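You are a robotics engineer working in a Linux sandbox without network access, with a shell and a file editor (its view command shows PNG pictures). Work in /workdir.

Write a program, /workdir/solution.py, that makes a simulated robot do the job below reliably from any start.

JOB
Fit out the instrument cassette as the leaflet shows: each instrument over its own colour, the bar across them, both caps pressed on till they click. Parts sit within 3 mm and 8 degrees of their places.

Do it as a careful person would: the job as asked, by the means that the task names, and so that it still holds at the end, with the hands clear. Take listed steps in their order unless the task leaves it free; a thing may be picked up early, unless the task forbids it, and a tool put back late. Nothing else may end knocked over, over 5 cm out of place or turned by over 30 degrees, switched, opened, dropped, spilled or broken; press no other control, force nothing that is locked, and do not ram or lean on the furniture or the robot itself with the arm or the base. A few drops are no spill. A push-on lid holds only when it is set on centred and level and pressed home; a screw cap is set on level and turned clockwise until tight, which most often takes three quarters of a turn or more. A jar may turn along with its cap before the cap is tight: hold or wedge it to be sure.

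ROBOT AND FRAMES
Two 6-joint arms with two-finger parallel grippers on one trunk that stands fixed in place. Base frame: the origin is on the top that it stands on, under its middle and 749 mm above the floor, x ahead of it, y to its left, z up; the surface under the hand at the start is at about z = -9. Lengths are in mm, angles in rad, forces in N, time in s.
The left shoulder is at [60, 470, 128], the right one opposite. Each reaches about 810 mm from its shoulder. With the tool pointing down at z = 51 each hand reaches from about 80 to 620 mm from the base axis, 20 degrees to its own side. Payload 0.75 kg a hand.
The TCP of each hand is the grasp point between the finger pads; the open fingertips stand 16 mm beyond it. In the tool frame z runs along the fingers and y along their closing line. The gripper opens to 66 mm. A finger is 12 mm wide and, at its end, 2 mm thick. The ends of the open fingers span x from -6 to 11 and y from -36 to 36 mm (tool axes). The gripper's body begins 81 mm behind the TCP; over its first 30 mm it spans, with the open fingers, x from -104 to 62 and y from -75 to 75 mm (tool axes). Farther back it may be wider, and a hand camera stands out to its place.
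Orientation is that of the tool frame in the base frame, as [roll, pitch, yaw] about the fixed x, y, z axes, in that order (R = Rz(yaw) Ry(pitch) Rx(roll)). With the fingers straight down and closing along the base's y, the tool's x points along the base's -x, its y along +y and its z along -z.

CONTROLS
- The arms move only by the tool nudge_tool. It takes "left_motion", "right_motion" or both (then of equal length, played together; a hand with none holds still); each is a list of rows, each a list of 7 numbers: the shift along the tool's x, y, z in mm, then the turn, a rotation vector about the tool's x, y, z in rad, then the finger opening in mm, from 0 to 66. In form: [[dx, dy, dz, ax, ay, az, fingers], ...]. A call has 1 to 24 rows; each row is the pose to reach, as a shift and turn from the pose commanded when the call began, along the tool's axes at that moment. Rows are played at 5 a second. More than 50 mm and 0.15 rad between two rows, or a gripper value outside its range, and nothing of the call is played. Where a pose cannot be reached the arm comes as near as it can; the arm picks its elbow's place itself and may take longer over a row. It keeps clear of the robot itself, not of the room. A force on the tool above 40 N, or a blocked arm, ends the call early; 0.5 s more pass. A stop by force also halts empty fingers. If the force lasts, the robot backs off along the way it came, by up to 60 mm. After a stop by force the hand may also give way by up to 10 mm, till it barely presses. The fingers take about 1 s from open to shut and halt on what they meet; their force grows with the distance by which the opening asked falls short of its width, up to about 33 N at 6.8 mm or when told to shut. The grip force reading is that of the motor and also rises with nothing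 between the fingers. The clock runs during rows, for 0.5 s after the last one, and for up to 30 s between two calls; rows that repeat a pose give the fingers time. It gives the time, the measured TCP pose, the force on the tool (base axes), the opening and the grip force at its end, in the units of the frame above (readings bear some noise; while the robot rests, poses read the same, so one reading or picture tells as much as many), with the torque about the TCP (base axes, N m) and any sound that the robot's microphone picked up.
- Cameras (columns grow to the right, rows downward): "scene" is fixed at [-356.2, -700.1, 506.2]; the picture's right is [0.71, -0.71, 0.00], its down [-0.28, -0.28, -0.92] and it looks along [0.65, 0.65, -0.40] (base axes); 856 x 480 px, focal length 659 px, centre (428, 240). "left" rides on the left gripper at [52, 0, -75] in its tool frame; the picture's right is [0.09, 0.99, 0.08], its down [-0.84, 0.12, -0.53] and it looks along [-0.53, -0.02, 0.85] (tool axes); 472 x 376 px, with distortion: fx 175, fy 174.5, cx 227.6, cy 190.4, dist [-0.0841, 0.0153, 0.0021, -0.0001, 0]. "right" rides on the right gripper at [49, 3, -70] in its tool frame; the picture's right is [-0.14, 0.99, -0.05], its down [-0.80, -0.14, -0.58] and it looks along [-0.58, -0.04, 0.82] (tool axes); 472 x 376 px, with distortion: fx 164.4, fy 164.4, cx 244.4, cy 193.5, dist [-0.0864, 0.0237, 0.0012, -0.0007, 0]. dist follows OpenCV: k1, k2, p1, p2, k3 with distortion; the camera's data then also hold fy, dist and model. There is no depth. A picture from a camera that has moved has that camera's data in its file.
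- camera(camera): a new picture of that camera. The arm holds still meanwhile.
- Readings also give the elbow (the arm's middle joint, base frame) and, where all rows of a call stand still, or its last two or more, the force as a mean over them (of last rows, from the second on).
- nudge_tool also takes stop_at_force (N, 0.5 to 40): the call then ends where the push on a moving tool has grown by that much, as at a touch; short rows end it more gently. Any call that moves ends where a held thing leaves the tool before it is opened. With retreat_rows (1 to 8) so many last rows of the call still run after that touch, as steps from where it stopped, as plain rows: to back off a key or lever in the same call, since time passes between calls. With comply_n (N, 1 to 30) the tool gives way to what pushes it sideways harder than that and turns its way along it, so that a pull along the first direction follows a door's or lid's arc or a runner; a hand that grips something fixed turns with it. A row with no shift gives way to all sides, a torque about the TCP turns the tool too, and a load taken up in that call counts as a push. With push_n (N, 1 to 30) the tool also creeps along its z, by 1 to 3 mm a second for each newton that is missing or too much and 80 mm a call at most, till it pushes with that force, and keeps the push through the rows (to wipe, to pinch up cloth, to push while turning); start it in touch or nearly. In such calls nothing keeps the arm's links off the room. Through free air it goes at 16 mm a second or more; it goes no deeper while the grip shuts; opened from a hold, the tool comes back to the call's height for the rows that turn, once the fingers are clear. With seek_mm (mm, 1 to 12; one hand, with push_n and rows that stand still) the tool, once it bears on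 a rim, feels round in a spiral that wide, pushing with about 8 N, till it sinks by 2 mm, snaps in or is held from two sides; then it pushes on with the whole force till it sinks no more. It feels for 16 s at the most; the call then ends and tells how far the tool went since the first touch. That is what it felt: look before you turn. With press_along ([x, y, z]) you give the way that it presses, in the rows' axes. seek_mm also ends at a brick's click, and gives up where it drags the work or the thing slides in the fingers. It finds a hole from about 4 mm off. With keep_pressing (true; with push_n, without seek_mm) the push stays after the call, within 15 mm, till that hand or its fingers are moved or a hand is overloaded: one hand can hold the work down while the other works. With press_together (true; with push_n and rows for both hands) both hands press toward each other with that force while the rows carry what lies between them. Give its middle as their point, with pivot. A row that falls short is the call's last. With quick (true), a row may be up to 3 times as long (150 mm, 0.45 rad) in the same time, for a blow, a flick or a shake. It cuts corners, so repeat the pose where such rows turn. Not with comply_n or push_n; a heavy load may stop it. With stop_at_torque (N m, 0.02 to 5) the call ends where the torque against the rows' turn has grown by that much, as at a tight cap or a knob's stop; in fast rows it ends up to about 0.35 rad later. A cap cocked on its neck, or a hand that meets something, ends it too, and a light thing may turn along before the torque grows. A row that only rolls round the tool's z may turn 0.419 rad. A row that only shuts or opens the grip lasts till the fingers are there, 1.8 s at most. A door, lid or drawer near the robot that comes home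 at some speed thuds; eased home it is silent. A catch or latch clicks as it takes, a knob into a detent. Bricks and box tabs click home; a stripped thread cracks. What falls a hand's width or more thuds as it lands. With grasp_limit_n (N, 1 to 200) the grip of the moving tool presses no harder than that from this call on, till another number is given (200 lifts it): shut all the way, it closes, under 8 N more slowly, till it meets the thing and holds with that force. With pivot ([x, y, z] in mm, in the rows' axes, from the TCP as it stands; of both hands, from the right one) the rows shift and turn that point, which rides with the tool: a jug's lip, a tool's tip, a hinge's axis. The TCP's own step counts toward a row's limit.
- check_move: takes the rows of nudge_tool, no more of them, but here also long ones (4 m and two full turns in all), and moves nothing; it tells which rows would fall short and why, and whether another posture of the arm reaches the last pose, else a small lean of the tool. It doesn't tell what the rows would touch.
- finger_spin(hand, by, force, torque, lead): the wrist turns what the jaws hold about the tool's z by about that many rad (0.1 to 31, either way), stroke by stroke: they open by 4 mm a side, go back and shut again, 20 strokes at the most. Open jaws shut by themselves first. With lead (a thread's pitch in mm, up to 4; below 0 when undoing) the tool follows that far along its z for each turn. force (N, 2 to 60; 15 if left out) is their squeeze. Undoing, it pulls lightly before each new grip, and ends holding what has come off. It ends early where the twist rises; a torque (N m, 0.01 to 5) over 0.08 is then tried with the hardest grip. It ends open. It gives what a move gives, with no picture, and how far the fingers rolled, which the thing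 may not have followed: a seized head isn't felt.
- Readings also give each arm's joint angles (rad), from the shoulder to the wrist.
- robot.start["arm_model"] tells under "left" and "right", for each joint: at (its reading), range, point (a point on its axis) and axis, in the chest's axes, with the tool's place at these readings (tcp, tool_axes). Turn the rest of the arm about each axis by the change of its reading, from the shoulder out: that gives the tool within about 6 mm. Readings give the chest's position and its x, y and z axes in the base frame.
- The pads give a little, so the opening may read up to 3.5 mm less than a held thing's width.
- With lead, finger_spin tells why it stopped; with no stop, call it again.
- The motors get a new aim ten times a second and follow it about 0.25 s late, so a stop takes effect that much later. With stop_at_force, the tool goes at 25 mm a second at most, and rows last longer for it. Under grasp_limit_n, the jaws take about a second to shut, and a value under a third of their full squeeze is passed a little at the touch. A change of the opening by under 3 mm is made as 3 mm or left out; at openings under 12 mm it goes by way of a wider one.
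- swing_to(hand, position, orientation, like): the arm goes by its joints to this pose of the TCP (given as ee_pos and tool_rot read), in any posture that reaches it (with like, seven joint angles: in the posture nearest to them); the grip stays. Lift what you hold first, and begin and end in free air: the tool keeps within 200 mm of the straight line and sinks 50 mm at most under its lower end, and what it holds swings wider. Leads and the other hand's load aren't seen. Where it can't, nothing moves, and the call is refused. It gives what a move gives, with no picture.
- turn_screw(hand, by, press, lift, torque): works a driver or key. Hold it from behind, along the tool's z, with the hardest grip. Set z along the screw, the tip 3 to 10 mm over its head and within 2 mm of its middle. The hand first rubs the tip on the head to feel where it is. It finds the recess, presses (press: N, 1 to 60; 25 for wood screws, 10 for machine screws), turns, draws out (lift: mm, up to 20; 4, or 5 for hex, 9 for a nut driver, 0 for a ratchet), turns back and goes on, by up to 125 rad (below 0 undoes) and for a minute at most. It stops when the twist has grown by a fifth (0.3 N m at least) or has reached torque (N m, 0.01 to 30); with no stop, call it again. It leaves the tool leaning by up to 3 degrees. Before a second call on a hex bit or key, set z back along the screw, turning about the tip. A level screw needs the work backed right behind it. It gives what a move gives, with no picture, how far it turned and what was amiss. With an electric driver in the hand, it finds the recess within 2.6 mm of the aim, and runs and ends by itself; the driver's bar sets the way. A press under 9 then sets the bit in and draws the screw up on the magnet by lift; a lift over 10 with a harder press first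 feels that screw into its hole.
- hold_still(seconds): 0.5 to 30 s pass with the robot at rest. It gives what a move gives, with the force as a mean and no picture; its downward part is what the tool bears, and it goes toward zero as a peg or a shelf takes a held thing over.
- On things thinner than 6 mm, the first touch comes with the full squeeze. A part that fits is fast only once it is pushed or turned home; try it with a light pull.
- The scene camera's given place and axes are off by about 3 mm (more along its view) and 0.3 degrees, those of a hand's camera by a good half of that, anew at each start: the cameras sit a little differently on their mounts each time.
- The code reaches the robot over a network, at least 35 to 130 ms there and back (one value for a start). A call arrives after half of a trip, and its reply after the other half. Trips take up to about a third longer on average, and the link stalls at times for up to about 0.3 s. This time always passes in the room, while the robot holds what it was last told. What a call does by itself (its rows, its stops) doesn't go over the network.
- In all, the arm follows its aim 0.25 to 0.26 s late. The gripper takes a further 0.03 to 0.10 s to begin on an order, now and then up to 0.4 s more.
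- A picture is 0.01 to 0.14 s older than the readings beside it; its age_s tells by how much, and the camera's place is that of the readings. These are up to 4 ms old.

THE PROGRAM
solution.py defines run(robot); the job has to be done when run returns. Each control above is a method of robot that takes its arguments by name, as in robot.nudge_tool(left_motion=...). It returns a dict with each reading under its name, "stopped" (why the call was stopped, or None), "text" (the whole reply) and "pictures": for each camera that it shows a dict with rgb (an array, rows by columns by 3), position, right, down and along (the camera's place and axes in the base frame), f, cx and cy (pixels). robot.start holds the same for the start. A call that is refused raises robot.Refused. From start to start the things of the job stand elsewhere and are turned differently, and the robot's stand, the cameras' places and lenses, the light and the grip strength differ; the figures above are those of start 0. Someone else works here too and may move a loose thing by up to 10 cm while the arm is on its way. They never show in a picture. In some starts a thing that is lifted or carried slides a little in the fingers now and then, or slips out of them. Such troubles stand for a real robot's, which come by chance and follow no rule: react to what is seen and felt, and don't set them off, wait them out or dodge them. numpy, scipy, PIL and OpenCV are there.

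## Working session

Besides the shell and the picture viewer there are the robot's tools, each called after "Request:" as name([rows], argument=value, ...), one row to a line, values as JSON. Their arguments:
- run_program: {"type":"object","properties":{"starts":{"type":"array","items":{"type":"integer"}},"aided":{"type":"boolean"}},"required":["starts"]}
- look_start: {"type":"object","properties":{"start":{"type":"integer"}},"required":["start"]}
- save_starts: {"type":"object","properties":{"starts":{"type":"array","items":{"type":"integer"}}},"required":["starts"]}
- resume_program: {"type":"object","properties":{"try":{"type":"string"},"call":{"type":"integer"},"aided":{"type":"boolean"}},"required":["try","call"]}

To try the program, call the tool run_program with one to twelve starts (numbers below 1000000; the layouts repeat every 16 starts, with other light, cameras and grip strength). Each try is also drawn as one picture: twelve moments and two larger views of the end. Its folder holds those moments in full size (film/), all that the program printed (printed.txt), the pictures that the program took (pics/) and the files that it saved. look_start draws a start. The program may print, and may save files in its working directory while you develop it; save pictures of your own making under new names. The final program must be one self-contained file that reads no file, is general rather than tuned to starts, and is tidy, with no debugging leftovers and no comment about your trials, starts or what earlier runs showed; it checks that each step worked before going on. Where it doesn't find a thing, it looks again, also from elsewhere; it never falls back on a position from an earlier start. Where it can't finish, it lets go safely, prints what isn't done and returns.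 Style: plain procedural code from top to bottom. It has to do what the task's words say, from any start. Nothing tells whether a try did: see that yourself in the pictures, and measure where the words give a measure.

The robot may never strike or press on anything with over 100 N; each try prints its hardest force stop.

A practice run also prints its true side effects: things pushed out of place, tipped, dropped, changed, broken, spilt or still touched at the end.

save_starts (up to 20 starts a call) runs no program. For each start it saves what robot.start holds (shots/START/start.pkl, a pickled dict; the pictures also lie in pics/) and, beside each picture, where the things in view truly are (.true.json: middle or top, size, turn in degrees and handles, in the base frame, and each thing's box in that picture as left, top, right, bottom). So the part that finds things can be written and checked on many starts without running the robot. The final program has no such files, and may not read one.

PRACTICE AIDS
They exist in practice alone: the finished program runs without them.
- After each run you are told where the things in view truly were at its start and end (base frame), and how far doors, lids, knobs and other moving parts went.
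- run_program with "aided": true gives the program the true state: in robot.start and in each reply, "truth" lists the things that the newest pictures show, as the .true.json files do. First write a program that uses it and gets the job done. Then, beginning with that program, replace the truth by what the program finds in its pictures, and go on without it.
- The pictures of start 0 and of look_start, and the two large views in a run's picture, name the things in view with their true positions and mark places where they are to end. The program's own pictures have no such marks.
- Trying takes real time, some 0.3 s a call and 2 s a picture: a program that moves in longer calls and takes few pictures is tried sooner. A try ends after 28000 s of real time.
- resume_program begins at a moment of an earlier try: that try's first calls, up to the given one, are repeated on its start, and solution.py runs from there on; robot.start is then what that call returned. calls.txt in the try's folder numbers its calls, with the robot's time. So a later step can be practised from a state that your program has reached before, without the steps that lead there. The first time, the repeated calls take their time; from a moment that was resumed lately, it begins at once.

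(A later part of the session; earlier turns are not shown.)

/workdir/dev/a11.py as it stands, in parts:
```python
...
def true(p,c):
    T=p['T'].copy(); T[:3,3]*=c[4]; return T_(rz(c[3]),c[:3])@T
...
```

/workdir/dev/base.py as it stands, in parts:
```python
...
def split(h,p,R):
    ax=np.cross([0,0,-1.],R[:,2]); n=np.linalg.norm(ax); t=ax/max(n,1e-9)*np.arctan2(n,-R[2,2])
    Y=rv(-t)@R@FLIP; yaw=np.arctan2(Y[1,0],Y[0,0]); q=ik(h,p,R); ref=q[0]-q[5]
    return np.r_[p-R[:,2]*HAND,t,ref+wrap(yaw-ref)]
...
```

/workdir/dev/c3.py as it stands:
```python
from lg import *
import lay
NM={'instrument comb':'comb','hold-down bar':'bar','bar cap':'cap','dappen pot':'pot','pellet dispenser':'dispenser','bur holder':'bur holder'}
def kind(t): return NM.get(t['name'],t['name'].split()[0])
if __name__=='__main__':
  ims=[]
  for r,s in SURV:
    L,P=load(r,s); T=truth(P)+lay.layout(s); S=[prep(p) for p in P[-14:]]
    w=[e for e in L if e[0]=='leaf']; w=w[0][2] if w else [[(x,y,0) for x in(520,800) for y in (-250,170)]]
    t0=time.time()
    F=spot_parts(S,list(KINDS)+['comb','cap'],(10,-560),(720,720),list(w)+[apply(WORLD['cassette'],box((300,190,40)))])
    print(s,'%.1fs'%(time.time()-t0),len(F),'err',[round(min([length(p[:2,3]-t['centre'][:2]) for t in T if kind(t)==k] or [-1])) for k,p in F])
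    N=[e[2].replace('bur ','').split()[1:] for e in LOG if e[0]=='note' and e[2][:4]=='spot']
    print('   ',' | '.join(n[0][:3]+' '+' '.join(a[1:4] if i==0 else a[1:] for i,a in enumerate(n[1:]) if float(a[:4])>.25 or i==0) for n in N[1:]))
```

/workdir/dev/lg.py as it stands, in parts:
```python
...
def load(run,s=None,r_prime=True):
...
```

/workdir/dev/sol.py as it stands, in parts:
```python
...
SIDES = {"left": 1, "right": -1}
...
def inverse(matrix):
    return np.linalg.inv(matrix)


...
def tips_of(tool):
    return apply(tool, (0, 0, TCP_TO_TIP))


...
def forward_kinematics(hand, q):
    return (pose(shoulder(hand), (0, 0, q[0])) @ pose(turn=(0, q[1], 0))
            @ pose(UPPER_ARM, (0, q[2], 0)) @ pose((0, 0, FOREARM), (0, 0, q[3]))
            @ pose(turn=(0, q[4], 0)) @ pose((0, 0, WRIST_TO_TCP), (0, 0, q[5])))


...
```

```bash
cd /workdir && cat src/68_look.py src/70_handle.py src/90_run.py
```

```text
# ---------------------------------------------------------------- looking

def table_views(variant):
    """Pictures of the whole table from both hands. Each variant has stations of its own."""
    pictures = []
    for hand, side in SIDES.items():
        take_turn(hand)
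        stations = [(300, 400, -1.9 if side > 0 else 2.9), (220, 230, 3.3), (220, 130, 2.6),
                    (320, 120, 0), (420, 270, 0), (440, 380, -0.5 if side > 0 else 0)]
        for x, y, yaw in stations:
            station = pointing_down((x, (y - 35 * variant) * side, 230 - 25 * abs(variant)), -yaw * side)
            travel(hand, drawn_in(hand, station), WIDE_OPEN)
            pictures.append(look(hand))
        park(hand)
        pictures.append(look(hand))
    return pictures


def survey(kinds):
    """Note where these parts lie, looking again from elsewhere for any that do not show."""
    for variant, least in ((0, 0.45), (1, 0.4), (-1, 0.25)):
        missing = collections.Counter(kinds) - collections.Counter(part["kind"] for part in WORLD["parts"])
        if missing:
            found = spot_parts(table_views(variant), missing.elements(), occupied(), least)
            WORLD["parts"] += [{"kind": kind, "place": place, "support": 0.85} for kind, place in found]
    WORLD["rails"] = rack_rails(WORLD["parts"])
    tops = [np.subtract(corner[:2], (80, 60)) for wedge in WORLD["leaflets"] for corner in wedge[2::4]]
    inside = ConvexHull([part["place"][:2, 3] for part in WORLD["parts"]] + [(110, 520), (0, 0), (450, 0)] + tops)
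    WORLD["indoors"] = np.vstack([np.linspace(*ends, 6) for ends in inside.points[inside.simplices]])


def track_cassette(picture):
    """Update the cassette's pose, and that of all in it, from a picture; whether it showed."""
    view = locate_cassette(picture)
    if view is not None:
        seen = picture["view"] @ inverse(view)
        note("cassette", picture["id"], picture["votes"], picture["fit"], (inverse(WORLD["cassette"]) @ seen)[:3, 3], 1000 * turn_of(inverse(WORLD["cassette"]) @ seen))  #DBG
        WORLD["cassette"] = seen
        for part in WORLD["parts"]:
            if "seat" in part:
                part["place"] = seen @ part["seat"]
    else: note("no cassette", picture["id"])  #DBG
    return view is not None


def find_cassette(hand):
    """See from above where the cassette is now."""
    for x, y in ((-40, 50), (-40, 130), (-40, -30), (-110, 50)):
        stand = pointing_down(WORLD["cassette"][:3, 3] + (x, y * SIDES[hand], 120))
        travel(hand, drawn_in(hand, stand), WIDE_OPEN)
        if track_cassette(look(hand)):
            return
    raise RuntimeError("the cassette was not found")


def view_of(part, hand, tool, shift=(0, 0, 0)):
    travel(hand, overlook(hand, part, tool, shift), WIDE_OPEN)
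    return look(hand)


def ring_views(kind, place):
    """Pictures of a part's place from four sides, taken by the nearer hand."""
    middle = middle_of(kind, place)
    hand = "left" if middle[1] > 0 else "right"
    tools = [pointing_down(middle, yaw_of(place) + quarter * np.pi / 2) for quarter in range(4)]
    take_turn(hand)
    return [view_of({"kind": kind, "place": place}, hand, tool, (60 - 0.25 * size_of(kind)[0], 0, 0))
            for tool in sorted(tools, key=lambda tool: joints_for(hand, tool)[5])]


def look_over(part, hand, tool):
    """Measure a loose part from above."""
    kind, picture = part["kind"], view_of(part, hand, tool)
    place, support = best_fit([picture], kind, nearby(kind, part["place"]), freedom(kind, part["place"]))
    note("over", picture["id"], (inverse(part["place"]) @ place)[:3, 3], support)  #DBG
    LOG.append(("fit", picture["id"], kind, place, "over"))  #DBG
    if support < min(0.7, part["support"] - 0.15):
        raise Setback(f"the {kind} is not where it was")
    part["place"] = place


def examine(part, rough, pictures):
    """Whether these pictures show the part near a rough pose; if so, note how it lies."""
    kind, last = part["kind"], part["place"]
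    place, support = how_it_lies(pictures, kind, rough)
    note("lies", pictures[0]["id"], place[:3, 3], place[2, :3], support)  #DBG
    LOG.extend(("fit", picture["id"], kind, place, "lies", rough) for picture in pictures)  #DBG
    if support < 0.5:
        return False
    if kind in INSTRUMENTS and length(place[:3, 3] - last[:3, 3]) > 25:
        place = right_way_round(pictures, kind, place)
    elif kind in INSTRUMENTS and place[:3, 0] @ last[:3, 0] < 0:
        place = place @ pose(turn=(0, 0, np.pi))
    part.update(place=place, support=support)
    return True


def find_again(part):
    """Search for a part that has been moved or has fallen: round its last place, then everywhere."""
    kind, pictures = part["kind"], ring_views(part["kind"], part["place"])
    if examine(part, part["place"], pictures):
        return
    twins = [extent(kind, other["place"], 3) for other in WORLD["parts"] if other is not part and other["kind"] == kind]
    for variant in (None, 0, 1):
        pictures, refuted = pictures if variant is None else table_views(variant), []
        for taken, least in ((occupied(but=part), 0.4), *[(fixtures() + twins, 0.15)] * 3):
            for _, rough in spot_parts(pictures, [kind], taken + refuted, least):
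                if examine(part, rough, ring_views(kind, rough)):
                    return
                refuted.append(extent(kind, rough, 3))
    raise RuntimeError(f"the {kind} was not found")


# ---------------------------------------------------------------- handling

def measure_held(hand, gain):
    """Measure how the part sits in the fingers, if that raises its support by gain; return the picture."""
    load, picture = ARMS[hand]["load"], look(hand)
    kind, tool = load["part"]["kind"], picture["tool"]
    unmasked = dict(picture, free=np.pad(np.ones(np.subtract(picture["free"].shape, 6), np.float32), 3))
    unmasked["free"][int(picture["cy"] + 0.6 * picture["fy"]):] = 0
    spread = 1, 0.3, 1, 0.03 * (kind not in INSTRUMENTS), 0.025, 0.015 * (kind not in ROUND)
    before = fit_part([unmasked], kind, tool @ load["held"], np.zeros(6), (1,))[1]
    place, support = fit_part([unmasked], kind, tool @ load["held"], spread, (3, 1.5, 1), tool @ pose((0, 0, TCP_TO_TIP - 2)))
    note("held", picture["id"], WORLD["edges"][1][:6] * (1, 1, 1, 1000, 1000, 1000), float(before), support)  #DBG
    if support > max(before + gain, 0.4):
        note("changed")  #DBG
        load["held"] = inverse(tool) @ place
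    LOG.append(("fit", picture["id"], kind, tool @ load["held"], "held"))  #DBG
    return picture


def pick_up(plan):
    """Grip a part as planned and lift it."""
    hand, part, width = plan["hand"], plan["part"], plan["width"]
    kind, pick = part["kind"], part["place"] @ plan["approach"]
    hover = extent(kind, part["place"])[:, 2].max() + 14 - tips_of(pick)[2]
    travel(hand, raised(pick, hover + 35))
    follow(hand, [raised(pick, hover)], width + plan["gap"])
    picture = look(hand)
    place, support = fit_part([picture], kind, part["place"], freedom(kind, part["place"]))
    note("near", picture["id"], (inverse(part["place"]) @ place)[:3, 3], support)  #DBG
    LOG.append(("fit", picture["id"], kind, place, "near"))  #DBG
    if support < 0.35:
        raise Setback(f"the {kind} has moved")
    part["place"], pick = place, place @ plan["approach"]
    settle(hand, raised(pick, hover - 12), 2.5)
    if settle(hand, pick, 1.8)[2] > 4.5:
        raise Setback(f"the fingers did not get round the {kind}")
    set_fingers(hand, 0)
    note("grip", WORLD["reply"][hand + "_gripper_width"], width, (inverse(pick) @ tool_pose(hand))[:3, 3])  #DBG
    if not holds(hand, width):
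        raise Setback(f"the fingers missed the {kind}")

    # The fingers have drawn the part onto their middle and squared it up.
    miss = inverse(tool_pose(hand)) @ pick
    held = pose(miss[:3, 3] * (1, 0, 1), turn_of(miss) * (0, 1, 0)) @ inverse(plan["grip"])
    ARMS[hand]["load"] = {"part": part, "width": width, "held": held, "pick": pick}
    follow(hand, [raised(pick, height) for height in (15, max(CARRY_HEIGHT - place[2, 3], 40))], step=20, free=False)
    measure_held(hand, gain=-0.1)


def let_go(hand, tool):
    """Open the fingers a little and draw them up from this pose."""
    ARMS[hand]["load"] = None
    set_fingers(hand, min(WORLD["reply"][hand + "_gripper_width"] + 1.5 + RELEASE_GAP, WIDE_OPEN))
    follow(hand, [raised(tool, 15), drawn_in(hand, raised(tool, 60), margin=0.02)], step=20)


def set_down(hand, tool):
    """Lower the held part till the tool has this pose, and let go."""
    load = ARMS[hand]["load"]
    travel(hand, raised(tool, 60))
    follow(hand, [raised(tool, 10)], step=20, free=False)
    follow(hand, [raised(tool, -2)], step=6, free=False)
    load["part"]["place"] = tool @ load["held"]
    let_go(hand, tool)


def back_off(hand):
    """After a setback, put back what a hand still holds and get it clear of the table."""
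    load, tool, width = ARMS[hand]["load"], tool_pose(hand), WORLD["reply"][hand + "_gripper_width"]
    if load and width > 3:
        load["width"] = width + 1
        follow(hand, [drawn_in(hand, raised(tool, max(CARRY_HEIGHT + 15 - tips_of(tool)[2], 5)), margin=0.02)], step=20)
        set_down(hand, load["pick"])
    elif load or tips_of(tool)[2] < CARRY_HEIGHT:
        if load:
            load["part"]["place"] = pose((tool @ load["held"])[:3, 3] * (1, 1, 0))
        let_go(hand, tool)


def entry_height(kind):
    """How far above its seat a part first meets what guides it there."""
    heights = {"comb": RAIL_TOP, "bar": POST_TOP - BAR_SEAT, "cap": POST_TOP - CAP_SEAT}
    return heights.get(kind, 11 if kind in INSTRUMENTS else RIM_TOP) * WORLD["scale"]


def over_seat(hand, seat, height, offset=(0, 0)):
    """The tool pose that has the held part this high over a seat in the cassette."""
    return WORLD["cassette"] @ seat @ pose((*offset, height)) @ inverse(ARMS[hand]["load"]["held"])


def seat_miss(hand, seat):
    """How far the two ends of the held part are from their places in a seat."""
    load = ARMS[hand]["load"]
    ends = keel(load["part"]["kind"])[[0, -1]]
    return apply(inverse(WORLD["cassette"] @ seat) @ tool_pose(hand) @ load["held"], ends) - ends


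def line_up(hand):
    """Measure the held part and the cassette at once; how far the cassette has moved, nan if unseen."""
    before = cassette_box((288, 179, 0))
    seen = track_cassette(measure_held(hand, gain=0.12))
    return length(cassette_box((288, 179, 0)) - before).max() if seen else np.nan


def lower_into(hand, seat):
    """Set the held part down on its seat, again and again with a better aim till it goes in."""
    kind = ARMS[hand]["load"]["part"]["kind"]
    entry, aim = entry_height(kind), np.zeros(2)
    for attempt in range(12):
        follow(hand, [over_seat(hand, seat, entry + 8, aim)], step=20, free=attempt == 0)
        if attempt % 2 == 0 and line_up(hand) > 10:
            raise Setback("the cassette has moved")
        search = 0.5 * max(attempt - 3, 0) ** 0.5 * np.array([np.cos(2.4 * attempt), np.sin(2.4 * attempt)])
        follow(hand, [over_seat(hand, seat, height, aim + search) for height in (entry + 3, entry - 8)], step=6, free=False)
        miss = seat_miss(hand, seat)
        note("hop", attempt, aim + search, miss.ravel(), np.array(WORLD["reply"][hand + "_force"]))  #DBG
        aim = np.clip(aim - 0.4 * (miss.mean(0)[:2] - search), -3, 3)
        if miss[:, 2].mean() > entry - 3:
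            continue
        if kind != "cap":
            follow(hand, [over_seat(hand, seat, -3, aim + search)], step=6, free=False)
        if KINDS[kind].size[0] > 100:
            line_up(hand)
        miss = seat_miss(hand, seat)
        note("down", miss.ravel(), np.array(WORLD["reply"][hand + "_force"]))  #DBG
        if miss[:, 2].max() < min(entry - 2, 6) and (kind not in INSTRUMENTS or abs(miss[0, 0]) < 1.3):
            return aim + search
    raise Setback(f"the {kind} does not go into its place")


def press_till_click(hand, clicks):
    """Press straight down, ever harder, till more than so many clicks have been heard."""
    start = tool_pose(hand)
    for depth in range(6, 37, 3):
        follow(hand, [raised(start, -depth)], step=4, free=False)
        sunk = start[2, 3] - tool_pose(hand)[2, 3]
        note("press", depth, (tool_pose(hand) - start)[:3, 3], np.array(WORLD["reply"][hand + "_force"]))  #DBG
        if WORLD["clicks"] > clicks or sunk > 9 or WORLD["reply"][hand + "_force"][2] > 33:
            break
    relax(hand)


def press_on_top(hand, part, tool, clicks):
    """Press a cap that sits loosely on its post home with the tips of the shut fingers."""
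    tool = pose(apply(part["place"], size_of("cap") * (0, 0, 1)) - tips_of(tool)) @ tool
    follow(hand, [raised(tool, 30)], 0)
    settle(hand, raised(tool, 10), 1.5)
    follow(hand, [tool], step=6, free=False)
    press_till_click(hand, clicks)
    follow(hand, [raised(tool, 50)], step=20)


def sits(kind, place, seat):
    """Whether a measured pose is that of a seat in the cassette."""
    misses = [inverse(WORLD["cassette"] @ seat) @ copy for copy in turned_copies(kind, place)]
    miss = max(misses, key=np.trace)
    shift, turn = middle_of(kind, miss) - middle_of(kind, pose()), turn_of(miss) * (1, 1, kind not in ROUND)
    return np.all(abs(shift) < (2.6, 2.6, 3.8)) and length(turn) < 0.12


def check_seated(hand, part, tool):
    """See from either side of a tool pose whether a part sits in its seat."""
    kind, pictures = part["kind"], [view_of(part, hand, tool, (0, 90 * side, 0)) for side in (-1, 1)]
    for picture in pictures:
        view = locate_cassette(picture)
        if view is not None:
            picture["view"] = WORLD["cassette"] @ view
        else: note("no cassette", picture["id"])  #DBG
    spread = 3, 3, 4, 0.005 * (kind not in INSTRUMENTS), 0.015, 0.05 * (kind not in ROUND)
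    place, support = fit_part(pictures, kind, part["place"], spread, frame=raised(part["place"], 0.8 * size_of(kind)[2]),
                              floor=entry_height(kind) if part["seat"][2, 3] < 1 else -1)
    LOG.extend(("fit", picture["id"], kind, place, "check") for picture in pictures)  #DBG
    note("check", picture["id"], WORLD["edges"][1][:6] * (1, 1, 1, 1000, 1000, 1000), support)  #DBG
    return support > 0.35 and sits(kind, place, part["seat"])


def put_in(hand, seat):
    """Carry the held part to its seat in the cassette, set it in, let go and make sure that it sits."""
    part, clicks = ARMS[hand]["load"]["part"], WORLD["clicks"]
    for x, y, z in ((0, 0, 0), (0, 0, 20), (-30, 0, 20), (0, 30 * SIDES[hand], 20)):
        travel(hand, pose((x, y, z)) @ over_seat(hand, seat, CARRY_HEIGHT - seat[2, 3]))
        if line_up(hand) < 5:
            break
    else:
        raise Setback("the cassette is not where it was")
    aim = lower_into(hand, seat)
    if part["kind"] == "cap":
        press_till_click(hand, clicks)
    tool = over_seat(hand, seat, 0, aim)
    part["place"], part["seat"] = WORLD["cassette"] @ seat, seat
    let_go(hand, tool)
    if part["kind"] == "cap" and WORLD["clicks"] > clicks:
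        return
    if not check_seated(hand, part, tool):
        raise Setback(f"the {part['kind']} does not sit right")
    if part["kind"] == "cap":
        press_on_top(hand, part, tool, clicks)
        if WORLD["clicks"] == clicks:
            raise Setback("the cap has not clicked")


# ---------------------------------------------------------------- the job

def wake(robot):
    """Set up the state from the first readings, with rough guesses for what is still unseen."""
    WORLD.clear()
    WORLD.update(robot=robot, table=-5.0, scale=1.0, cassette=pose((340, 50, FLOOR_HEIGHT), (0, 0, -np.pi / 2)),
                 parts=[], leaflets=[], rails=[], obstacles=[], indoors=np.full((1, 2), 1000), clicks=0, working="left")
    for hand in SIDES:
        ARMS[hand] = {"opening": WIDE_OPEN, "load": None, "lag": JOINT_LAG.copy(), "errors": 0 * ARM_ERRORS,
                      "tints": np.ones((1, 3))}
    take_readings(robot.start, restart=True)
    for hand, arm in ARMS.items():
        arm["mount"] = inverse(forward_kinematics(hand, arm["joints"])) @ stated_pose(robot.start["pictures"][hand])


def leaflet_steps(colours):
    """The kinds of part and their seats in the cassette, in the order of the leaflet."""
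    steps = [("comb", (SLOTS[3], y, 0)) for y in (COMB_ROW, -COMB_ROW)]
    steps += [(kind, (x, 0, INSTRUMENT_SEAT)) for kind, x in zip(colours, SLOTS)]
    steps += [*POCKETS.items(), ("bar", (SLOTS[3], 0, BAR_SEAT))]
    steps += [("cap", (x, 0, CAP_SEAT)) for x in POSTS]
    return [(kind, pose(np.multiply(spot, WORLD["scale"]), (0, 0, np.pi / 2 * (kind in INSTRUMENTS))))
            for kind, spot in steps]


def prepare():
    """Calibrate the arms, find everything and return the steps to take."""
    for hand in SIDES:
        park(hand)
    steps = leaflet_steps(slot_colours(calibrate()))
    WORLD["leaflets"] = find_leaflets(np.vstack([look_ahead(hand) for hand in SIDES]))
    survey([kind for kind, _ in steps])
    return steps


def best_plan(parts, seat):
    """The best first move for getting one of these parts into a seat; its hand gets the table."""
    plans = [plan for part in parts for plan in [plan_step(part, seat)] if plan]
    if not plans:
        raise RuntimeError("the next part is out of reach" if parts else "the next part was not found")
    plan = min(plans, key=lambda plan: plan["cost"])
    note_obstacles(but=plan["part"])
    take_turn(plan["hand"])
    return plan


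def fit_in(kind, seat):
    """Get a part of this kind into a seat. After a setback or a move on the table, look for it afresh."""
    parts = [part for part in WORLD["parts"] if part["kind"] == kind and "seat" not in part]
    for attempt in range(10):
        note("====", kind)  #DBG
        try:
            if attempt:
                parts[0].pop("seat", None)
                back_off(WORLD["working"])
                find_cassette(WORLD["working"])
                find_again(parts[0])
                if kind != "cap" and sits(kind, parts[0]["place"], seat):
                    return parts[0].update(seat=seat)
            plan = best_plan(parts, seat)
            parts = [plan["part"]]
            look_over(plan["part"], plan["hand"], plan["part"]["place"] @ plan["approach"])
            plan = best_plan(parts, seat)
            note("plan", plan["hand"], plan["cost"], plan["grip"][:3, 3], plan["approach"][:3, 2], plan["grip"][:3, 0])  #DBG
            pick_up(plan)
            if plan["seat"] is not None:
                return put_in(plan["hand"], plan["seat"])
            set_down(plan["hand"], plan["target"] @ inverse(ARMS[plan["hand"]]["load"]["held"]))
        except Setback as setback:
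            print(round(WORLD["reply"]["time_s"]), end=" "); note("SETBACK", setback)  #DBG
            print(f"Trying again: {setback}")
    raise RuntimeError(f"the {kind} could not be fitted")


def retire():
    """Put down whatever is held and take both hands clear."""
    for hand in sorted(SIDES, key=lambda hand: hand != WORLD["working"]):
        for _ in range(3):
            try:
                back_off(hand)
                park(hand)
                break
            except (Setback, WORLD["robot"].Refused) as setback:
                print(f"While clearing the hands: {setback}")


def run(robot):
    wake(robot)
    steps = leaflet_steps(INSTRUMENTS)
    try:
        steps = prepare()
        while steps:
            fit_in(*steps[0])
            steps.pop(0)
        print("The cassette is fitted out.")
    except (Setback, RuntimeError, robot.Refused) as trouble:
        print(f"Stopped, as {trouble}. Not fitted: {', '.join(kind for kind, _ in steps)}.")
    retire()


job = run  #DBG
def run(robot):  #DBG
    try: job(robot)  #DBG
    except Exception: print(traceback.format_exc()[-500:])  #DBG
    note("cpu", time.process_time())  #DBG
    pickle.dump(LOG, open("log.pkl", "wb"))  #DBG
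    open("notes.txt", "w").write("".join("%.0f %s\n" % e[1:] for e in LOG if e[0] == "note"))  #DBG
```

```bash
cd /workdir && ls; ls runs 2>/dev/null | tail; ls dev; cat dev/g7.py; cat dev/sm.py; cat dev/ed.py; cat dev/f5.py | head -40
```

```text
build.py
dev
pics
runs
shots
solution.py
src
start0
v
019_start7
019_start8
020_start1
021_start1
022_start4
022_start5
022_start7
022_start8
023_start3
023_start6
a1.py
a10.py
a11.py
a12.py
a13.py
a2.py
a3.py
a4.py
a5.py
a6.py
a7.py
a8.py
a9.py
b1.py
b2.py
b3.py
b4.py
base.py
c0.py
c1.py
c2.py
c3.py
c3b.py
c4.py
c5.py
c6.py
c7.py
c8.py
c9.py
cal.pkl
cal2.pkl
cal3.pkl
cam.py
chk.pkl
d1.py
d2.py
d3.py
d4.py
d5.py
d6.py
droptest.txt
e1.py
e2.py
e3.py
e4.py
e5.py
ed.py
f1.py
f2.py
f3.py
f4.py
f5.py
f6.py
f7.py
f8.py
f9.py
fits.py
g1.py
g2.py
g3.py
g4.py
g5.py
g6.py
g7.py
kin.py
lay.py
lg.py
mont.py
mosaic.npy
n.sh
p6.pkl
plot.py
pv.py
sm.py
sol.py
survey_snip.txt
# joint-level: g7.py run start t0 t1
from lg import *
L,P=load(int(sys.argv[1]),sys.argv[2]); a,b=map(float,sys.argv[3:5]); prev=None; f=lambda v:' '.join('%4.0f'%x for x in 1000*v[[0,1,2,4]])
for e in L:
    if e[0]=='move': pq=prev; prev=e[3]; m=e
    if e[0]=='goal' and a<=m[4]['time_s']<=b: print(m[4]['time_s'],'want',f(e[2]-pq),'| did',f(m[3]-pq),'| lead',f(m[2]-e[2]),'| lag',f(m[2]-m[3]),'z%.0f'%tips_of(e[4])[2])
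# sm.py run starts... : one line per attempt
import sys,re,glob
ALL='all' in sys.argv
for s in [a for a in sys.argv[2:] if a!='all'] or sorted(int(d.split('start')[1]) for d in glob.glob('/workdir/runs/%03d_*'%int(sys.argv[1]))):
    T=open('/workdir/runs/%03d_start%s/notes.txt'%(int(sys.argv[1]),s)).read(); print('start',s,T.strip().split('\n')[-1])
    for B in T.split('==== ')[1:]:
        N=[(l.split()+['',''])[1:] for l in B.replace('[',' ').replace(']',' ').split('\n')[1:]]; G=lambda k:[n[1:-2] for n in N if n[0]==k]
        f=lambda v:'%d'%round(100*float(v))
        o=[B.split('\n')[0][:4].ljust(4),(B.split('\n')+['',''])[1].split(' ')[0]]
        o+=['L%s(%s)'%(l[0],' '.join(['%d'%float(v) for v in l[1:4]]+['%.1f'%float(v) for v in l[4:7]]+[f(l[7])])) for l in G('lies')]+['trav%d'%max(map(float,t)) for t in G('travel') if max(map(float,t))<0 and max(map(float,t))>-1e9]+['refu%d'%len(G('refused'))]*bool(G('refused'))
        o+=[p[0][0]+'%.1f'%float(p[1]) for p in G('plan')]+['o'+f(n[-1]) for n in G('over')]+['n'+f(n[-1]) for n in G('near')]
        H=G('held')
        if H: o+=['h'+f(H[0][-1])+'-'+f(min(float(h[-1]) for h in H)),'ch%d'%len(G('changed'))]
        if G('hop'): o+=['hops%d'%len(G('hop'))]+['d%.0f/%.0f'%(float(d[2]),float(d[5])) for d in G('down')]
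        o+=['P%s:%.0fN'%(p[0],float(p[-1])) for p in G('press')[-1:]]+[h[0] for h in G('heard')]
        o+=['C%s %s s%s'%(c[0],' '.join(['%.1f'%float(v) for v in c[1:4]]+['%.0f'%float(v) for v in c[4:7]]),f(c[7])) for c in G('check')]
        o+=['NOCAS']*len(G('no'))+['!'+' '.join(n)[:70] for n in G('SETBACK')]
        C=G('check') or G('heard') and [[0]*7+[1]]; fine=C and not G('lies') and not any('trav' in x for x in o) and float(G('plan')[0][1])<4 and len(G('hop'))<4 and float(C[-1][7])>.5 and max(abs(float(v)) for v in C[-1][1:4])<1.9 and not G('no') and not G('SETBACK') and min([float(n[-1]) for n in G('over')+G('near')]+[1])>.7 and ('cap' not in o[0] or G('heard'))
        if ALL or not fine: print(' '.join(o))
def sub(f,*pairs):
    import glob
    f=glob.glob('/workdir/src/'+str(f)+'*')[0]; s=open(f).read()
    for a,b in zip(pairs[::2],pairs[1::2]):
        assert a in s,(f,a); s=s.replace(a,b)
    open(f,'w').write(s)
def redef(name,text):
    import glob,re
    for f in glob.glob('/workdir/src/[0-9]*.py'):
        s=open(f).read(); m=re.search(r'^def %s\(.*?(?=^\S|\Z)'%name,s[:],re.S|re.M)
        if m:
            m=re.compile(r'^def %s\(.*?\n(?=\S|\Z)'%name,re.S|re.M).search(s)
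            open(f,'w').write(s[:m.start()]+(text.strip('\n')+'\n\n\n' if text else '')+s[m.end():]); return
    assert 0,name
from lg import *
from c3 import kind
import lay
def setup(r,s):
    L,P=load(r,s); T=truth(P[:36])
    T=[t for i,t in enumerate(T) if not any(u['name']==t['name'] and length(np.subtract(u['centre'][:2],t['centre'][:2]))<25 for u in T[:i])]
    WORLD['leaflets']=find_leaflets(np.vstack([stereo_points(P[18],P[19]),stereo_points(P[20],P[21])]))
    WORLD['parts']=[dict(kind=kind(t),place=at(*t['centre'][:2],t['yaw']+90*(kind(t) in INSTRUMENTS),RACK_HEIGHT*(kind(t) in INSTRUMENTS))) for t in T if kind(t) in KINDS]
    WORLD['rails']=rack_rails(WORLD['parts']); tops=[np.subtract(c[:2],(80,60)) for w in WORLD["leaflets"] for c in w[2::4]]
    WORLD['indoors']=np.array([p['place'][:2,3] for p in WORLD['parts']]+[SHOULDER[:2]+50]+tops); return L,P
if __name__=='__main__':
    L,P=setup(19,1); print(WORLD['indoors'][WORLD['indoors'][:,1]>380].round())
    p=[p for p in WORLD['parts'] if p['kind']=='cap' and p['place'][0,3]<200][0]; note_obstacles(p); R=[]
    for o in upright_options(p):
        t=p['place']@o['approach']; q=np.array([joints_for('left',raised(t,h)) for h in (0,60)]); m=np.minimum(q-JOINT_LOW,JOINT_HIGH-q).min()
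        if m>.07:
            c=clearance('left',t,35); I=WORLD['indoors']; WORLD['indoors']=I+999; c2=clearance('left',t,35); WORLD['indoors']=I
            R.append((c,c2,m,o['cost'],*t[:2,0],*-t[:2,2],*q[0][:3]))
    R=np.array(sorted(R,reverse=True)); print(R[:22])
```

```bash
cd /workdir/dev && cat lg.py && cat > h1.py <<'E'
# lag statistics per joint
from lg import *
import glob
for r,s in [(22,4),(22,5),(22,7),(22,8),(23,3),(23,6)]:
    L,P=load(r,s)
    for hand in SIDES:
        R=[];prev=None;pc=None
        for e in L:
            if e[0]=='move' and e[1]==hand: pq,pc=prev if prev else (None,None); prev=e[3],e[2]; m=e
            if e[0]=='goal' and e[1]==hand and pq is not None:
                z=tips_of(e[4])[2]
                R.append(np.r_[m[2]-m[3],m[3]-pq,m[3],z,m[2]-e[2]])
        R=np.array(R); free=R[:,18]>45
        o=[]
        for j in (0,1,2,3,4,5):
            for sg in (-1,1):
                k=free&(R[:,6+j]*sg>0.004)
                v=1000*R[k,j]
                o.append('%4.0f±%-2.0f'%(np.median(v),1.48*np.median(abs(v-np.median(v)))))
            o.append('|')
        print(r,s,hand[0],*o)
E
python3 h1.py
```

```text
import pickle,time,glob,sys,numpy as np,cv2
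sys.path.insert(0,'/workdir/dev')
import sol
from sol import *
from mont import mont
np.set_printoptions(precision=2,suppress=True,linewidth=170)
def show(ims,cols=2,sc=1.0,f='a'): mont([np.ascontiguousarray(i[...,::-1]) for i in ims],f'/workdir/v/{f}.png',cols,sc)
def load(run,s=None,r_prime=True):
    d=glob.glob('/workdir/runs/%03d_start%s'%(run,'*' if s is None else s))[0]
    L=pickle.load(open(d+'/log.pkl','rb')); LOG.clear()
    for e in L:
        if e[0]=='cal': WORLD.update(e[2],reply={'time_s':0}); ARMS.update(e[3])
    P=[dict(e[1],truth=e[2]) for e in L if e[0]=='pic']
    for a in ARMS.values(): a['tints']=np.ones((1,3))
    if r_prime and len(P)>35: [prep(dict(P[i])) for i in (23,24,25,30,31,32)]
    return L,P
def notes():
    for e in LOG:
        if e[0]=='note': print(e[2])
    LOG.clear()
from cam import ruler
def plane(p,F,x0,x1,y0,y1,res,step=10,gain=1,gamma=1):
    X,Y=np.meshgrid(np.arange(x0,x1,res),np.arange(y1,y0,-res))
    im=sample(p['rgb'],project(p,apply(inverse(p['view'])@F,np.dstack([X,Y,0*X]))))
    im=np.clip((im/255.)**gamma*255*gain,0,255).astype(np.uint8)
    return ruler(im,x0,y1,res,step) if step else im
def old6():
    load(11); from cam import pics
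    P=pics('006_start0')
    for k,p in enumerate(P):
        h=p['hand']=p['name']; p['joints']=inverse_kinematics(h,stated_pose(p)@inverse(ARMS[h]['mount'])); p['view']=camera_pose(p,ARMS[h]['errors'],WORLD['table']); p['tool']=tool_pose(h,p['joints']); p['width']=p['read'][h+'_gripper_width']; p['id']=k
    return P
SIDE=np.array([[1,0,0,0],[0,0,-1,0],[0,1,0,0],[0,0,0,1.]])
def at(x,y,yaw,z=0): return pose((x,y,z),(0,0,np.radians(yaw)))
def prep(p):
    p['free']=free_of_fingers(p); p['colour']=balanced(p); return p
def truth(P): return list({(t['name'],round(t['centre'][0]/5),round(t['centre'][1]/5)):t for p in P for t in p['truth'] or []}.values())
def edge(p):
    im=p['rgb'].copy(); m=p['free'].astype(np.uint8); im[m!=cv2.dilate(m,np.ones((3,3)))]=(255,0,0); return im
SURV=[(10,0),(12,1),(12,3),(12,4),(12,9),(12,10),(12,11),(12,12),(12,14)]
def overlay(p,k,place,n=300,pad=14,edges=True,m=None):
    tc=inverse(p['view'])@place; pts=outline(k,place,p['view'][:3,3])[0]; px=project(p,apply(tc,pts)); q=np.clip(px[px[:,0]>-1e3],0,(471,375))
    if not len(q): return np.zeros((n,m or n,3),np.uint8)
    m=m or n; c=(q.min(0)+q.max(0))/2; z=min(m/(np.ptp(q[:,0])+2*pad),n/(np.ptp(q[:,1])+2*pad)); A=np.array([[z,0,m/2-c[0]*z],[0,z,n/2-c[1]*z]])
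    im=cv2.warpAffine(p['rgb'],A,(m,n),flags=cv2.INTER_CUBIC)
    for a in px: cv2.circle(im,tuple(np.int32(16*(A@np.r_[a,1]))),10,(255,255,0) if k!='yellow' else (0,0,255),-1,cv2.LINE_AA,4)
    return im
def label(im,t): cv2.putText(im,t,(3,14),0,.45,(255,255,255),1,cv2.LINE_AA); return im
22 4 l   -3±2     2±2  |  -35±12   -2±4  |  -14±4     1±3  |   -1±3     2±4  |   -3±3     4±3  |   -6±4     2±4  |
22 4 r   -2±1     3±2  |  -36±10   -4±4  |  -15±4     2±4  |   -2±3     3±3  |   -4±4     4±3  |   -1±4     3±3  |
22 5 l   -2±2     2±2  |  -41±6    -3±3  |  -14±3     2±3  |   -2±3     4±2  |   -4±3     3±3  |   -3±3     4±4  |
22 5 r   -2±2     3±1  |  -40±10   -3±4  |  -16±4     2±3  |   -0±3     4±4  |   -5±3     3±5  |   -1±4     4±5  |
22 7 l   -2±3     5±3  |  -32±10   -1±5  |  -15±6     2±4  |   -0±5     2±4  |   -4±4     3±4  |   -4±4     3±5  |
22 7 r   -3±2     3±2  |  -43±12   -5±4  |  -15±8     2±3  |   -2±4     2±5  |   -4±4     4±5  |   -2±3     3±4  |
22 8 l   -1±4     2±3  |  -38±9    -2±3  |  -16±5     3±4  |   -2±3     1±3  |   -4±4     5±4  |   -1±4     3±5  |
22 8 r   -3±2     2±2  |  -42±11   -3±4  |  -15±5     3±3  |   -1±3     1±2  |   -3±4     3±4  |   -3±4     2±3  |
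23 3 l   -2±2     2±2  |  -33±9    -2±3  |  -13±4     1±3  |   -2±5     1±3  |   -3±3     3±4  |   -4±4     4±4  |
23 3 r   -2±3     3±2  |  -39±8    -3±4  |  -11±5     0±3  |   -0±3     2±4  |   -3±3     4±4  |   -3±4     5±5  |
23 6 l   -6±4    -0±5  |  -30±13    7±11 |   -9±11    6±12 |    5±8     8±7  |  -10±6    -1±7  |    7±10   15±8  |
23 6 r   -1±3     3±3  |  -33±11   -2±8  |   -9±7     2±6  |   -1±5     2±6  |   -4±5     3±5  |   -2±6     5±4  |
```

```bash
cd /workdir/dev && cat > h2.py <<'E'
from lg import *
L,P=load(int(sys.argv[1]),sys.argv[2])
B={}
for e in L:
    if e[0]=='move':
        if e[4]['stopped']: print('STOP',e[4]['time_s'],e[1],e[4]['stopped'],e[4]['text'][:100])
        d=inverse(forward_kinematics(e[1],e[3]))@forward_kinematics(e[1],e[2])
        B.setdefault((int(e[4]['time_s']//100),e[1]),[]).append(1000*(e[2]-e[3]))
for k in sorted(B): print(k,len(B[k]),np.median(B[k],0).round())
E
python3 h2.py 23 6 | head -60; grep -c swing ../runs/023_start6/calls.txt; grep swing ../runs/023_start6/calls.txt | cut -c1-60 | head -40
```

```text
STOP 437.1 left stopped in row 5 (left hand): the force on the tool passed its limit at 51 N (the readings are from after the stop); the commanded pose is now the measured one time_s: 437.1
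left_ee_pos: [360.4, 222.3, 48.2]
left_tool_rot: [3.051, -0.375, -3.106]
left_force: [
STOP 1817.5 right stopped in row 6 (right hand): the force on the tool passed its limit at 40 N (the readings are from after the stop); the commanded pose is now the measured one time_s: 1817.5
left_ee_pos: [310.0, 365.8, 204.8]
left_tool_rot: [-3.076, -0.066, -3.096]
left_force
STOP 2464.0 left stopped in row 1 (left hand): the force on the tool passed its limit at 49 N (the readings are from after the stop); the commanded pose is now the measured one time_s: 2464.0
left_ee_pos: [195.6, 25.9, 32.3]
left_tool_rot: [-2.665, 0.016, 1.669]
left_force: [1
(0, 'left') 15 [  3. -31.  -4.  -1.   0.   1.]
(0, 'right') 15 [ -1. -20.   0.  -2.  -5.   3.]
(1, 'left') 9 [ -1. -22. -13.   1.  -3.  -2.]
(1, 'right') 24 [-1. -5. -7.  0.  0. -1.]
(2, 'right') 39 [ 2. -5. -2.  1. -3.  2.]
(3, 'left') 20 [-0. -2. -5.  1. -3.  0.]
(3, 'right') 21 [  2. -11.  -2.   1.  -1.  -0.]
(4, 'left') 36 [ -3.   1.   3.   1. -10.  11.]
(5, 'left') 48 [-1. 13.  6. 13. -9.  9.]
(6, 'left') 42 [-4.  9.  3.  7. -7. 14.]
(7, 'left') 52 [-4. 10. -1. 12. -8. 10.]
(8, 'left') 50 [ -8.   0.  18.   6. -14.  10.]
(9, 'left') 45 [ -5.   3.  12.   6. -11.   9.]
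(10, 'left') 43 [ -4.   2.   4.   6. -11.  15.]
(11, 'left') 25 [ -5. -13.  20.   4. -16.  11.]
(11, 'right') 14 [ 3. -2.  9. 13. -6. -5.]
(12, 'right') 44 [ 1. -4.  6. 11. -4. -3.]
(13, 'right') 45 [ 0. -1.  6. 13. -7. -0.]
(14, 'right') 39 [  1. -21.   3.  13.  -5.  -5.]
(15, 'left') 8 [  0. -27.  -3.  -0.   1.   1.]
(15, 'right') 32 [-1. -7.  2. 14. -5. -6.]
(16, 'right') 29 [ 1. -8. -2. -0. -0. -2.]
(17, 'right') 38 [-0. -5. -2.  1. -3.  0.]
(18, 'right') 34 [ 2. -6.  1. -2. -4.  4.]
(19, 'right') 40 [ 1. 11.  4. -2. -5.  0.]
(20, 'right') 43 [  3.   6.   4. -12.  -2.   8.]
(21, 'right') 38 [ 3. 11.  4. -0. -6.  2.]
(22, 'left') 11 [ -7.   6.   6. -12.  -6.   4.]
(22, 'right') 24 [-1. -7. -8. -0.  1.  1.]
(23, 'right') 36 [ 1. -6. -4.  1.  1. -0.]
(24, 'left') 13 [ 0. -0. -8.  0.  0.  4.]
(24, 'right') 18 [-1. -6.  4.  1. -5. -2.]
18
2 3.0 s swing_to
4 6.8 s swing_to
25 42.8 s swing_to
46 80.2 s swing_to
52 89.4 s swing_to
58 97.9 s swing_to
73 126.0 s swing_to
76 127.9 s swing_to
90 149.9 s swing_to
228 353.7 s swing_to
828 1158.5 s swing_to
1123 1557.0 s swing_to
1136 1586.9 s swing_to
1521 2230.3 s swing_to
1538 2254.4 s swing_to
1687 2449.1 s swing_to
1705 2472.2 s swing_to
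1707 2474.0 s swing_to
```

```bash
cd /workdir && ls shots | tr '\n' ' '; cat dev/lay.py | head -30; cat dev/droptest.txt; cat dev/g4.py; cat dev/c3b.py
```

```text
0 1 10 11 12 13 14 15 16 2 25 3 32 4 41 5 6 7 8 9 from cam import *
import json
def layout(s):
    D={}
    for k in (s,s+16,s+32):
      for f in glob.glob(f'/workdir/shots/{k}/pics/*.true.json'):
        for t in json.load(open(f))['things']: D[(t['name'],round(t['centre'][0]/4),round(t['centre'][1]/4))]=t
    return list(D.values())
if __name__=='__main__':
  ims=[]
  for s in range(16):
    im=np.full((250,400,3),255,np.uint8); k=0.31; f=lambda p:(int(215-p[1]*k),int(225-p[0]*k))
    L=layout(s)
    for t in sorted(L,key=lambda t:-t['size'][0]*t['size'][1]):
        c=np.array(t['centre'][:2]); R=rz(np.radians(t['yaw']))[:2,:2]; h=np.array(t['size'][:2])/2
        col={'comb':(0,160,160),'cap':(255,0,0),'bar':(0,0,0),'pot':(255,128,0),'holder':(255,0,200),'dispenser':(0,0,255),'cassette':(180,180,180),'rest':(230,200,150)}.get(t['name'].split()[-1],(0,150,0))
        cv2.fillPoly(im,[np.array([f(c+R@(h*a)) for a in((1,1),(1,-1),(-1,-1),(-1,1))])],col)
    for y in(470,-470): cv2.circle(im,f((60,y)),int(585*k),(200,200,255)); cv2.circle(im,f((60,y)),int(70*k),(90,90,90))
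    cv2.circle(im,f((0,0)),int(55*k),(90,90,90)); cv2.putText(im,'%d n%d'%(s,len([t for t in L if 'model' not in t['name']])),(3,15),0,.5,(0,0,0)); im[-1]=0; im[:,-1]=0; ims.append(im)
  show(ims,4)
# drop test
true_put_in, dropped = put_in, []
def put_in(hand, seat):
    part = ARMS[hand]["load"]["part"]
    if any(p is part for p in dropped) or part["kind"] in ("orange", "green", "purple", "blue"):
        return true_put_in(hand, seat)
    dropped.append(part)
    g = np.random.default_rng(int(WORLD["reply"]["time_s"] * 10))
    a, b = ARMS[hand]["command"], joints_for(hand, over_seat(hand, seat, CARRY_HEIGHT - seat[2, 3])) + ARMS[hand]["command"] - ARMS[hand]["joints"]
    u = g.uniform(0, 0.75)
    drive(hand, [a + u * (b - a)])
    drive(hand, [a + (u + 0.25) * (b - a)], ARMS[hand]["load"]["width"] + 12, step=20, rest=3)
true_fit_in = fit_in
def fit_in(kind, seat):
    try: true_fit_in(kind, seat)
    except RuntimeError as e: print("FAILED", e); back_off(WORLD["working"])
print = lambda *a, **k: None if "lost" in str(a) or "end" in k or "stopped" in str(a) else __import__("builtins").print(*a, **k)
# lies vs truth: g4.py run start
from lg import *
from c3 import kind
L,P=load(int(sys.argv[1]),sys.argv[2]); tz=np.median([t['foot_top_z'] for t in truth(P[:36]) if kind(t) in ('comb','bar','pot') and 'foot_top_z' in t]); last=None
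for e in L:
    if e[0]=='note' and e[2].startswith('lies'): last=e
    if e[0]=='note' and e[2].startswith('SETBACK'): print('  !',e[2][8:60])
    if e[0]=='fit' and e[4]=='lies' and last:
        k=e[2]; c=middle_of(k,e[3]); T=[t for p in P[e[1]:e[1]+4] for t in p['truth'] if kind(t)==k]; t=min(T,key=lambda t:length(c[:2]-t['centre'][:2])) if T else None
        print(e[1],k[:4],c.round().astype(int),'tilt%d'%np.degrees(np.arccos(np.clip(e[3][2,2],-1,1))),'s'+last[2].split()[-1],'| true',t and ((np.subtract(t['centre'],(0,0,tz))-c).round().astype(int).tolist(),int(t['tilt']))); last=None
from lg import *
import lay
from c3 import kind
R=SURV+[(19,2),(19,5),(19,7),(19,8),(14,6)]
for r,s in R[int(sys.argv[1])::2]:
    L,P=load(r,s); P=P[:36] if r>12 else P; T=truth(P)+lay.layout(s); S=[prep(p) for p in P[-14:]]
    w=[e for e in L if e[0]=='leaf']; w=w[0][2] if w else [[(x,y,0) for x in(520,800) for y in (-250,170)]] if r<13 else find_leaflets(np.vstack([stereo_points(P[18],P[19]),stereo_points(P[20],P[21])]))
    t0=time.time(); WORLD['leaflets']=list(w)
    F=spot_parts(S,list(KINDS)+['comb','cap'],(10,-560),(720,720),occupied([]))
    N=[e[2].replace('bur ','').split()[1:] for e in LOG if e[0]=='note' and e[2][:4]=='spot']
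    print(s,len(F),'err',max([round(min([length(p[:2,3]-t['centre'][:2]) for t in T if kind(t)==k] or [-1])) for k,p in F]),' | '.join(n[0][:3]+' '+' '.join(a[1:4] if i==0 else a[1:] for i,a in enumerate(n[1:]) if float(a[:4])>.3 or i==0) for j,n in enumerate(N) if j not in (0,13) and (float(n[1][:4])<.75 or len(n)>2 and float(n[2][:4])>.3)))
```

```bash
cd /workdir/dev && python3 lay.py && python3 - <<'E'
import glob,json
for grp in ((0,16,32),(9,25,41)):
  for s in grp:
    D={}
    for f in glob.glob(f'/workdir/shots/{s}/pics/*.true.json'):
        for t in json.load(open(f))['things']: D[(t['name'],round(t['centre'][0]/4),round(t['centre'][1]/4))]=t
    print(s,' '.join('%s(%d,%d,%d)'%(t['name'].split()[-1][:4],*t['centre'][:2],t['yaw']) for t in sorted(D.values(),key=lambda t:(t['name'],t['centre'][1])) if t['name'].split()[-1] in('cap','comb','bar','pot','holder','dispenser','cassette')))
E
```

```text
0 cap(464,255,51) cap(559,464,-169) hold(343,-212,-45) pot(387,-271,80) bar(258,-298,-6) cass(374,22,-91) comb(418,-399,33) comb(184,-121,-99) disp(420,-224,-36)
16 cap(464,255,51) cap(559,464,-169) hold(343,-212,-45) pot(387,-271,80) bar(258,-298,-6) cass(374,22,-91) comb(418,-399,33) comb(184,-121,-99) disp(420,-224,-36)
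32 cap(464,255,51) cap(559,464,-169) hold(343,-212,-45) pot(387,-271,80) bar(258,-298,-6) cass(374,22,-91) comb(418,-399,33) comb(184,-121,-99) disp(420,-224,-36)
9 cap(493,-30,19) hold(393,-392,-117) pot(230,-368,156) bar(296,-290,-10) cass(385,12,-96) comb(255,-180,-47) comb(176,8,-113) disp(509,-291,42)
25 cap(493,-30,19) cap(523,362,49) hold(393,-391,-117) pot(230,-368,156) bar(296,-290,-10) cass(385,12,-96) comb(255,-180,-47) comb(176,8,-113) disp(509,-291,42)
41 cap(493,-30,19) pot(230,-368,156) bar(296,-290,-10) cass(385,12,-96) comb(255,-180,-47) comb(176,8,-113) disp(509,-291,42)
```

View /workdir/v/a.png

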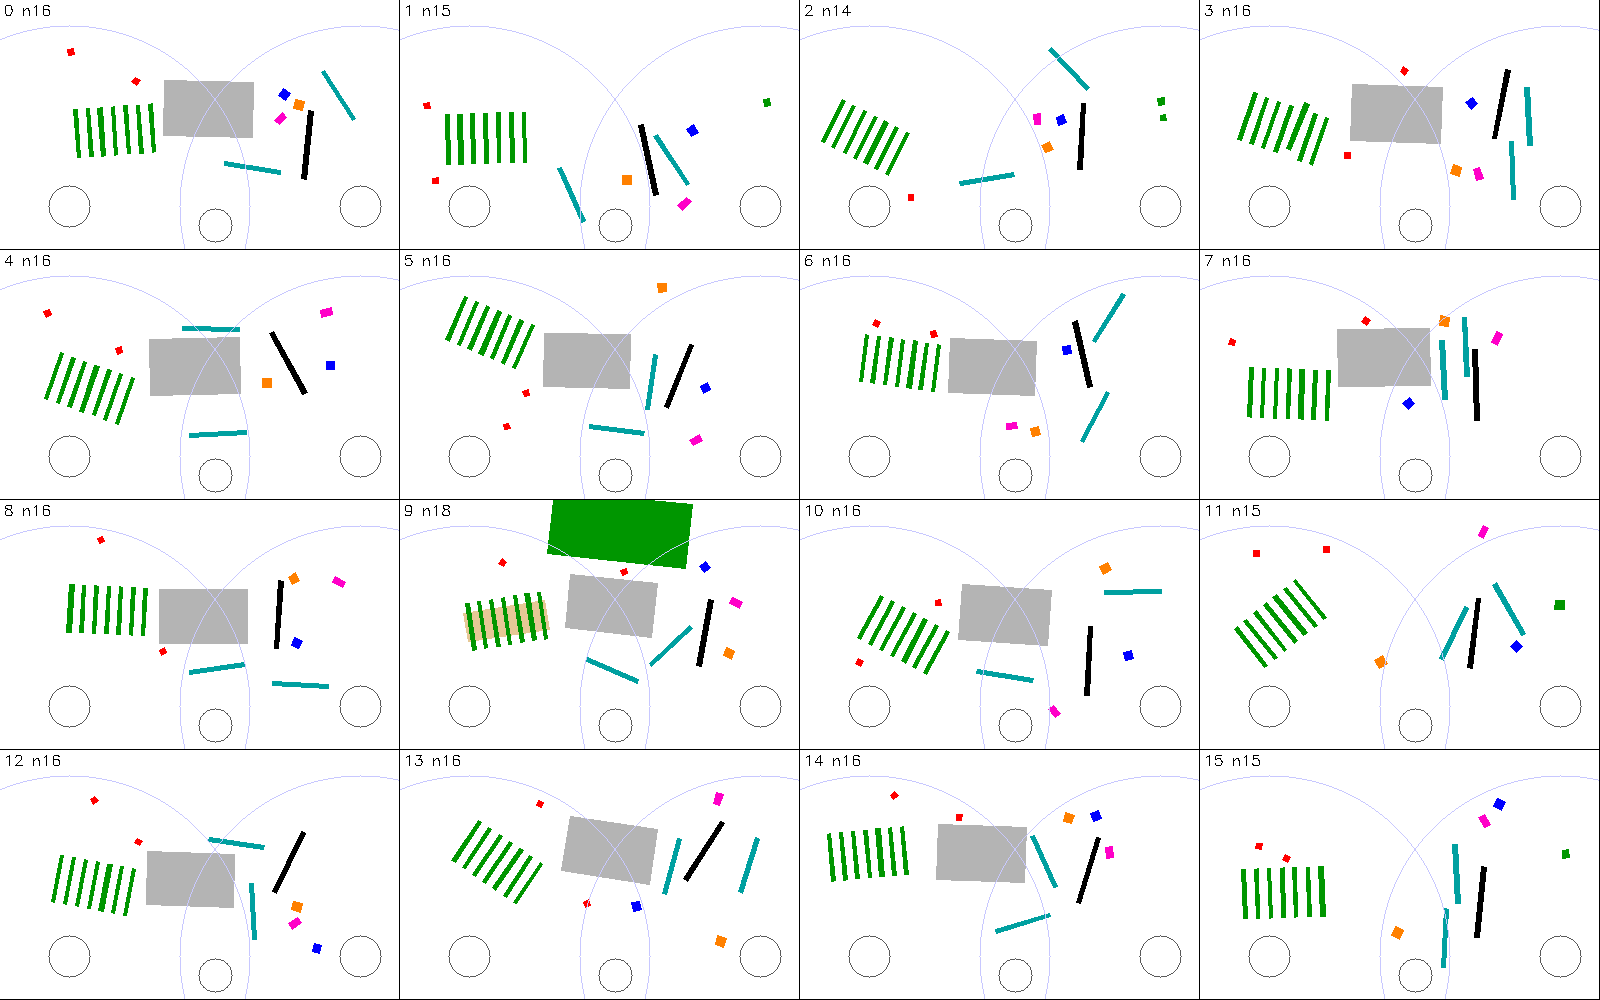

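Request:
save_starts(starts=[17,33,49])

```text
shots/17: start.pkl, pics/000_scene.true.json, pics/000_right.true.json, pics/000_left.true.json
shots/33: start.pkl, pics/000_scene.true.json, pics/000_right.true.json, pics/000_left.true.json
shots/49: start.pkl, pics/000_scene.true.json, pics/000_right.true.json, pics/000_left.true.json
```

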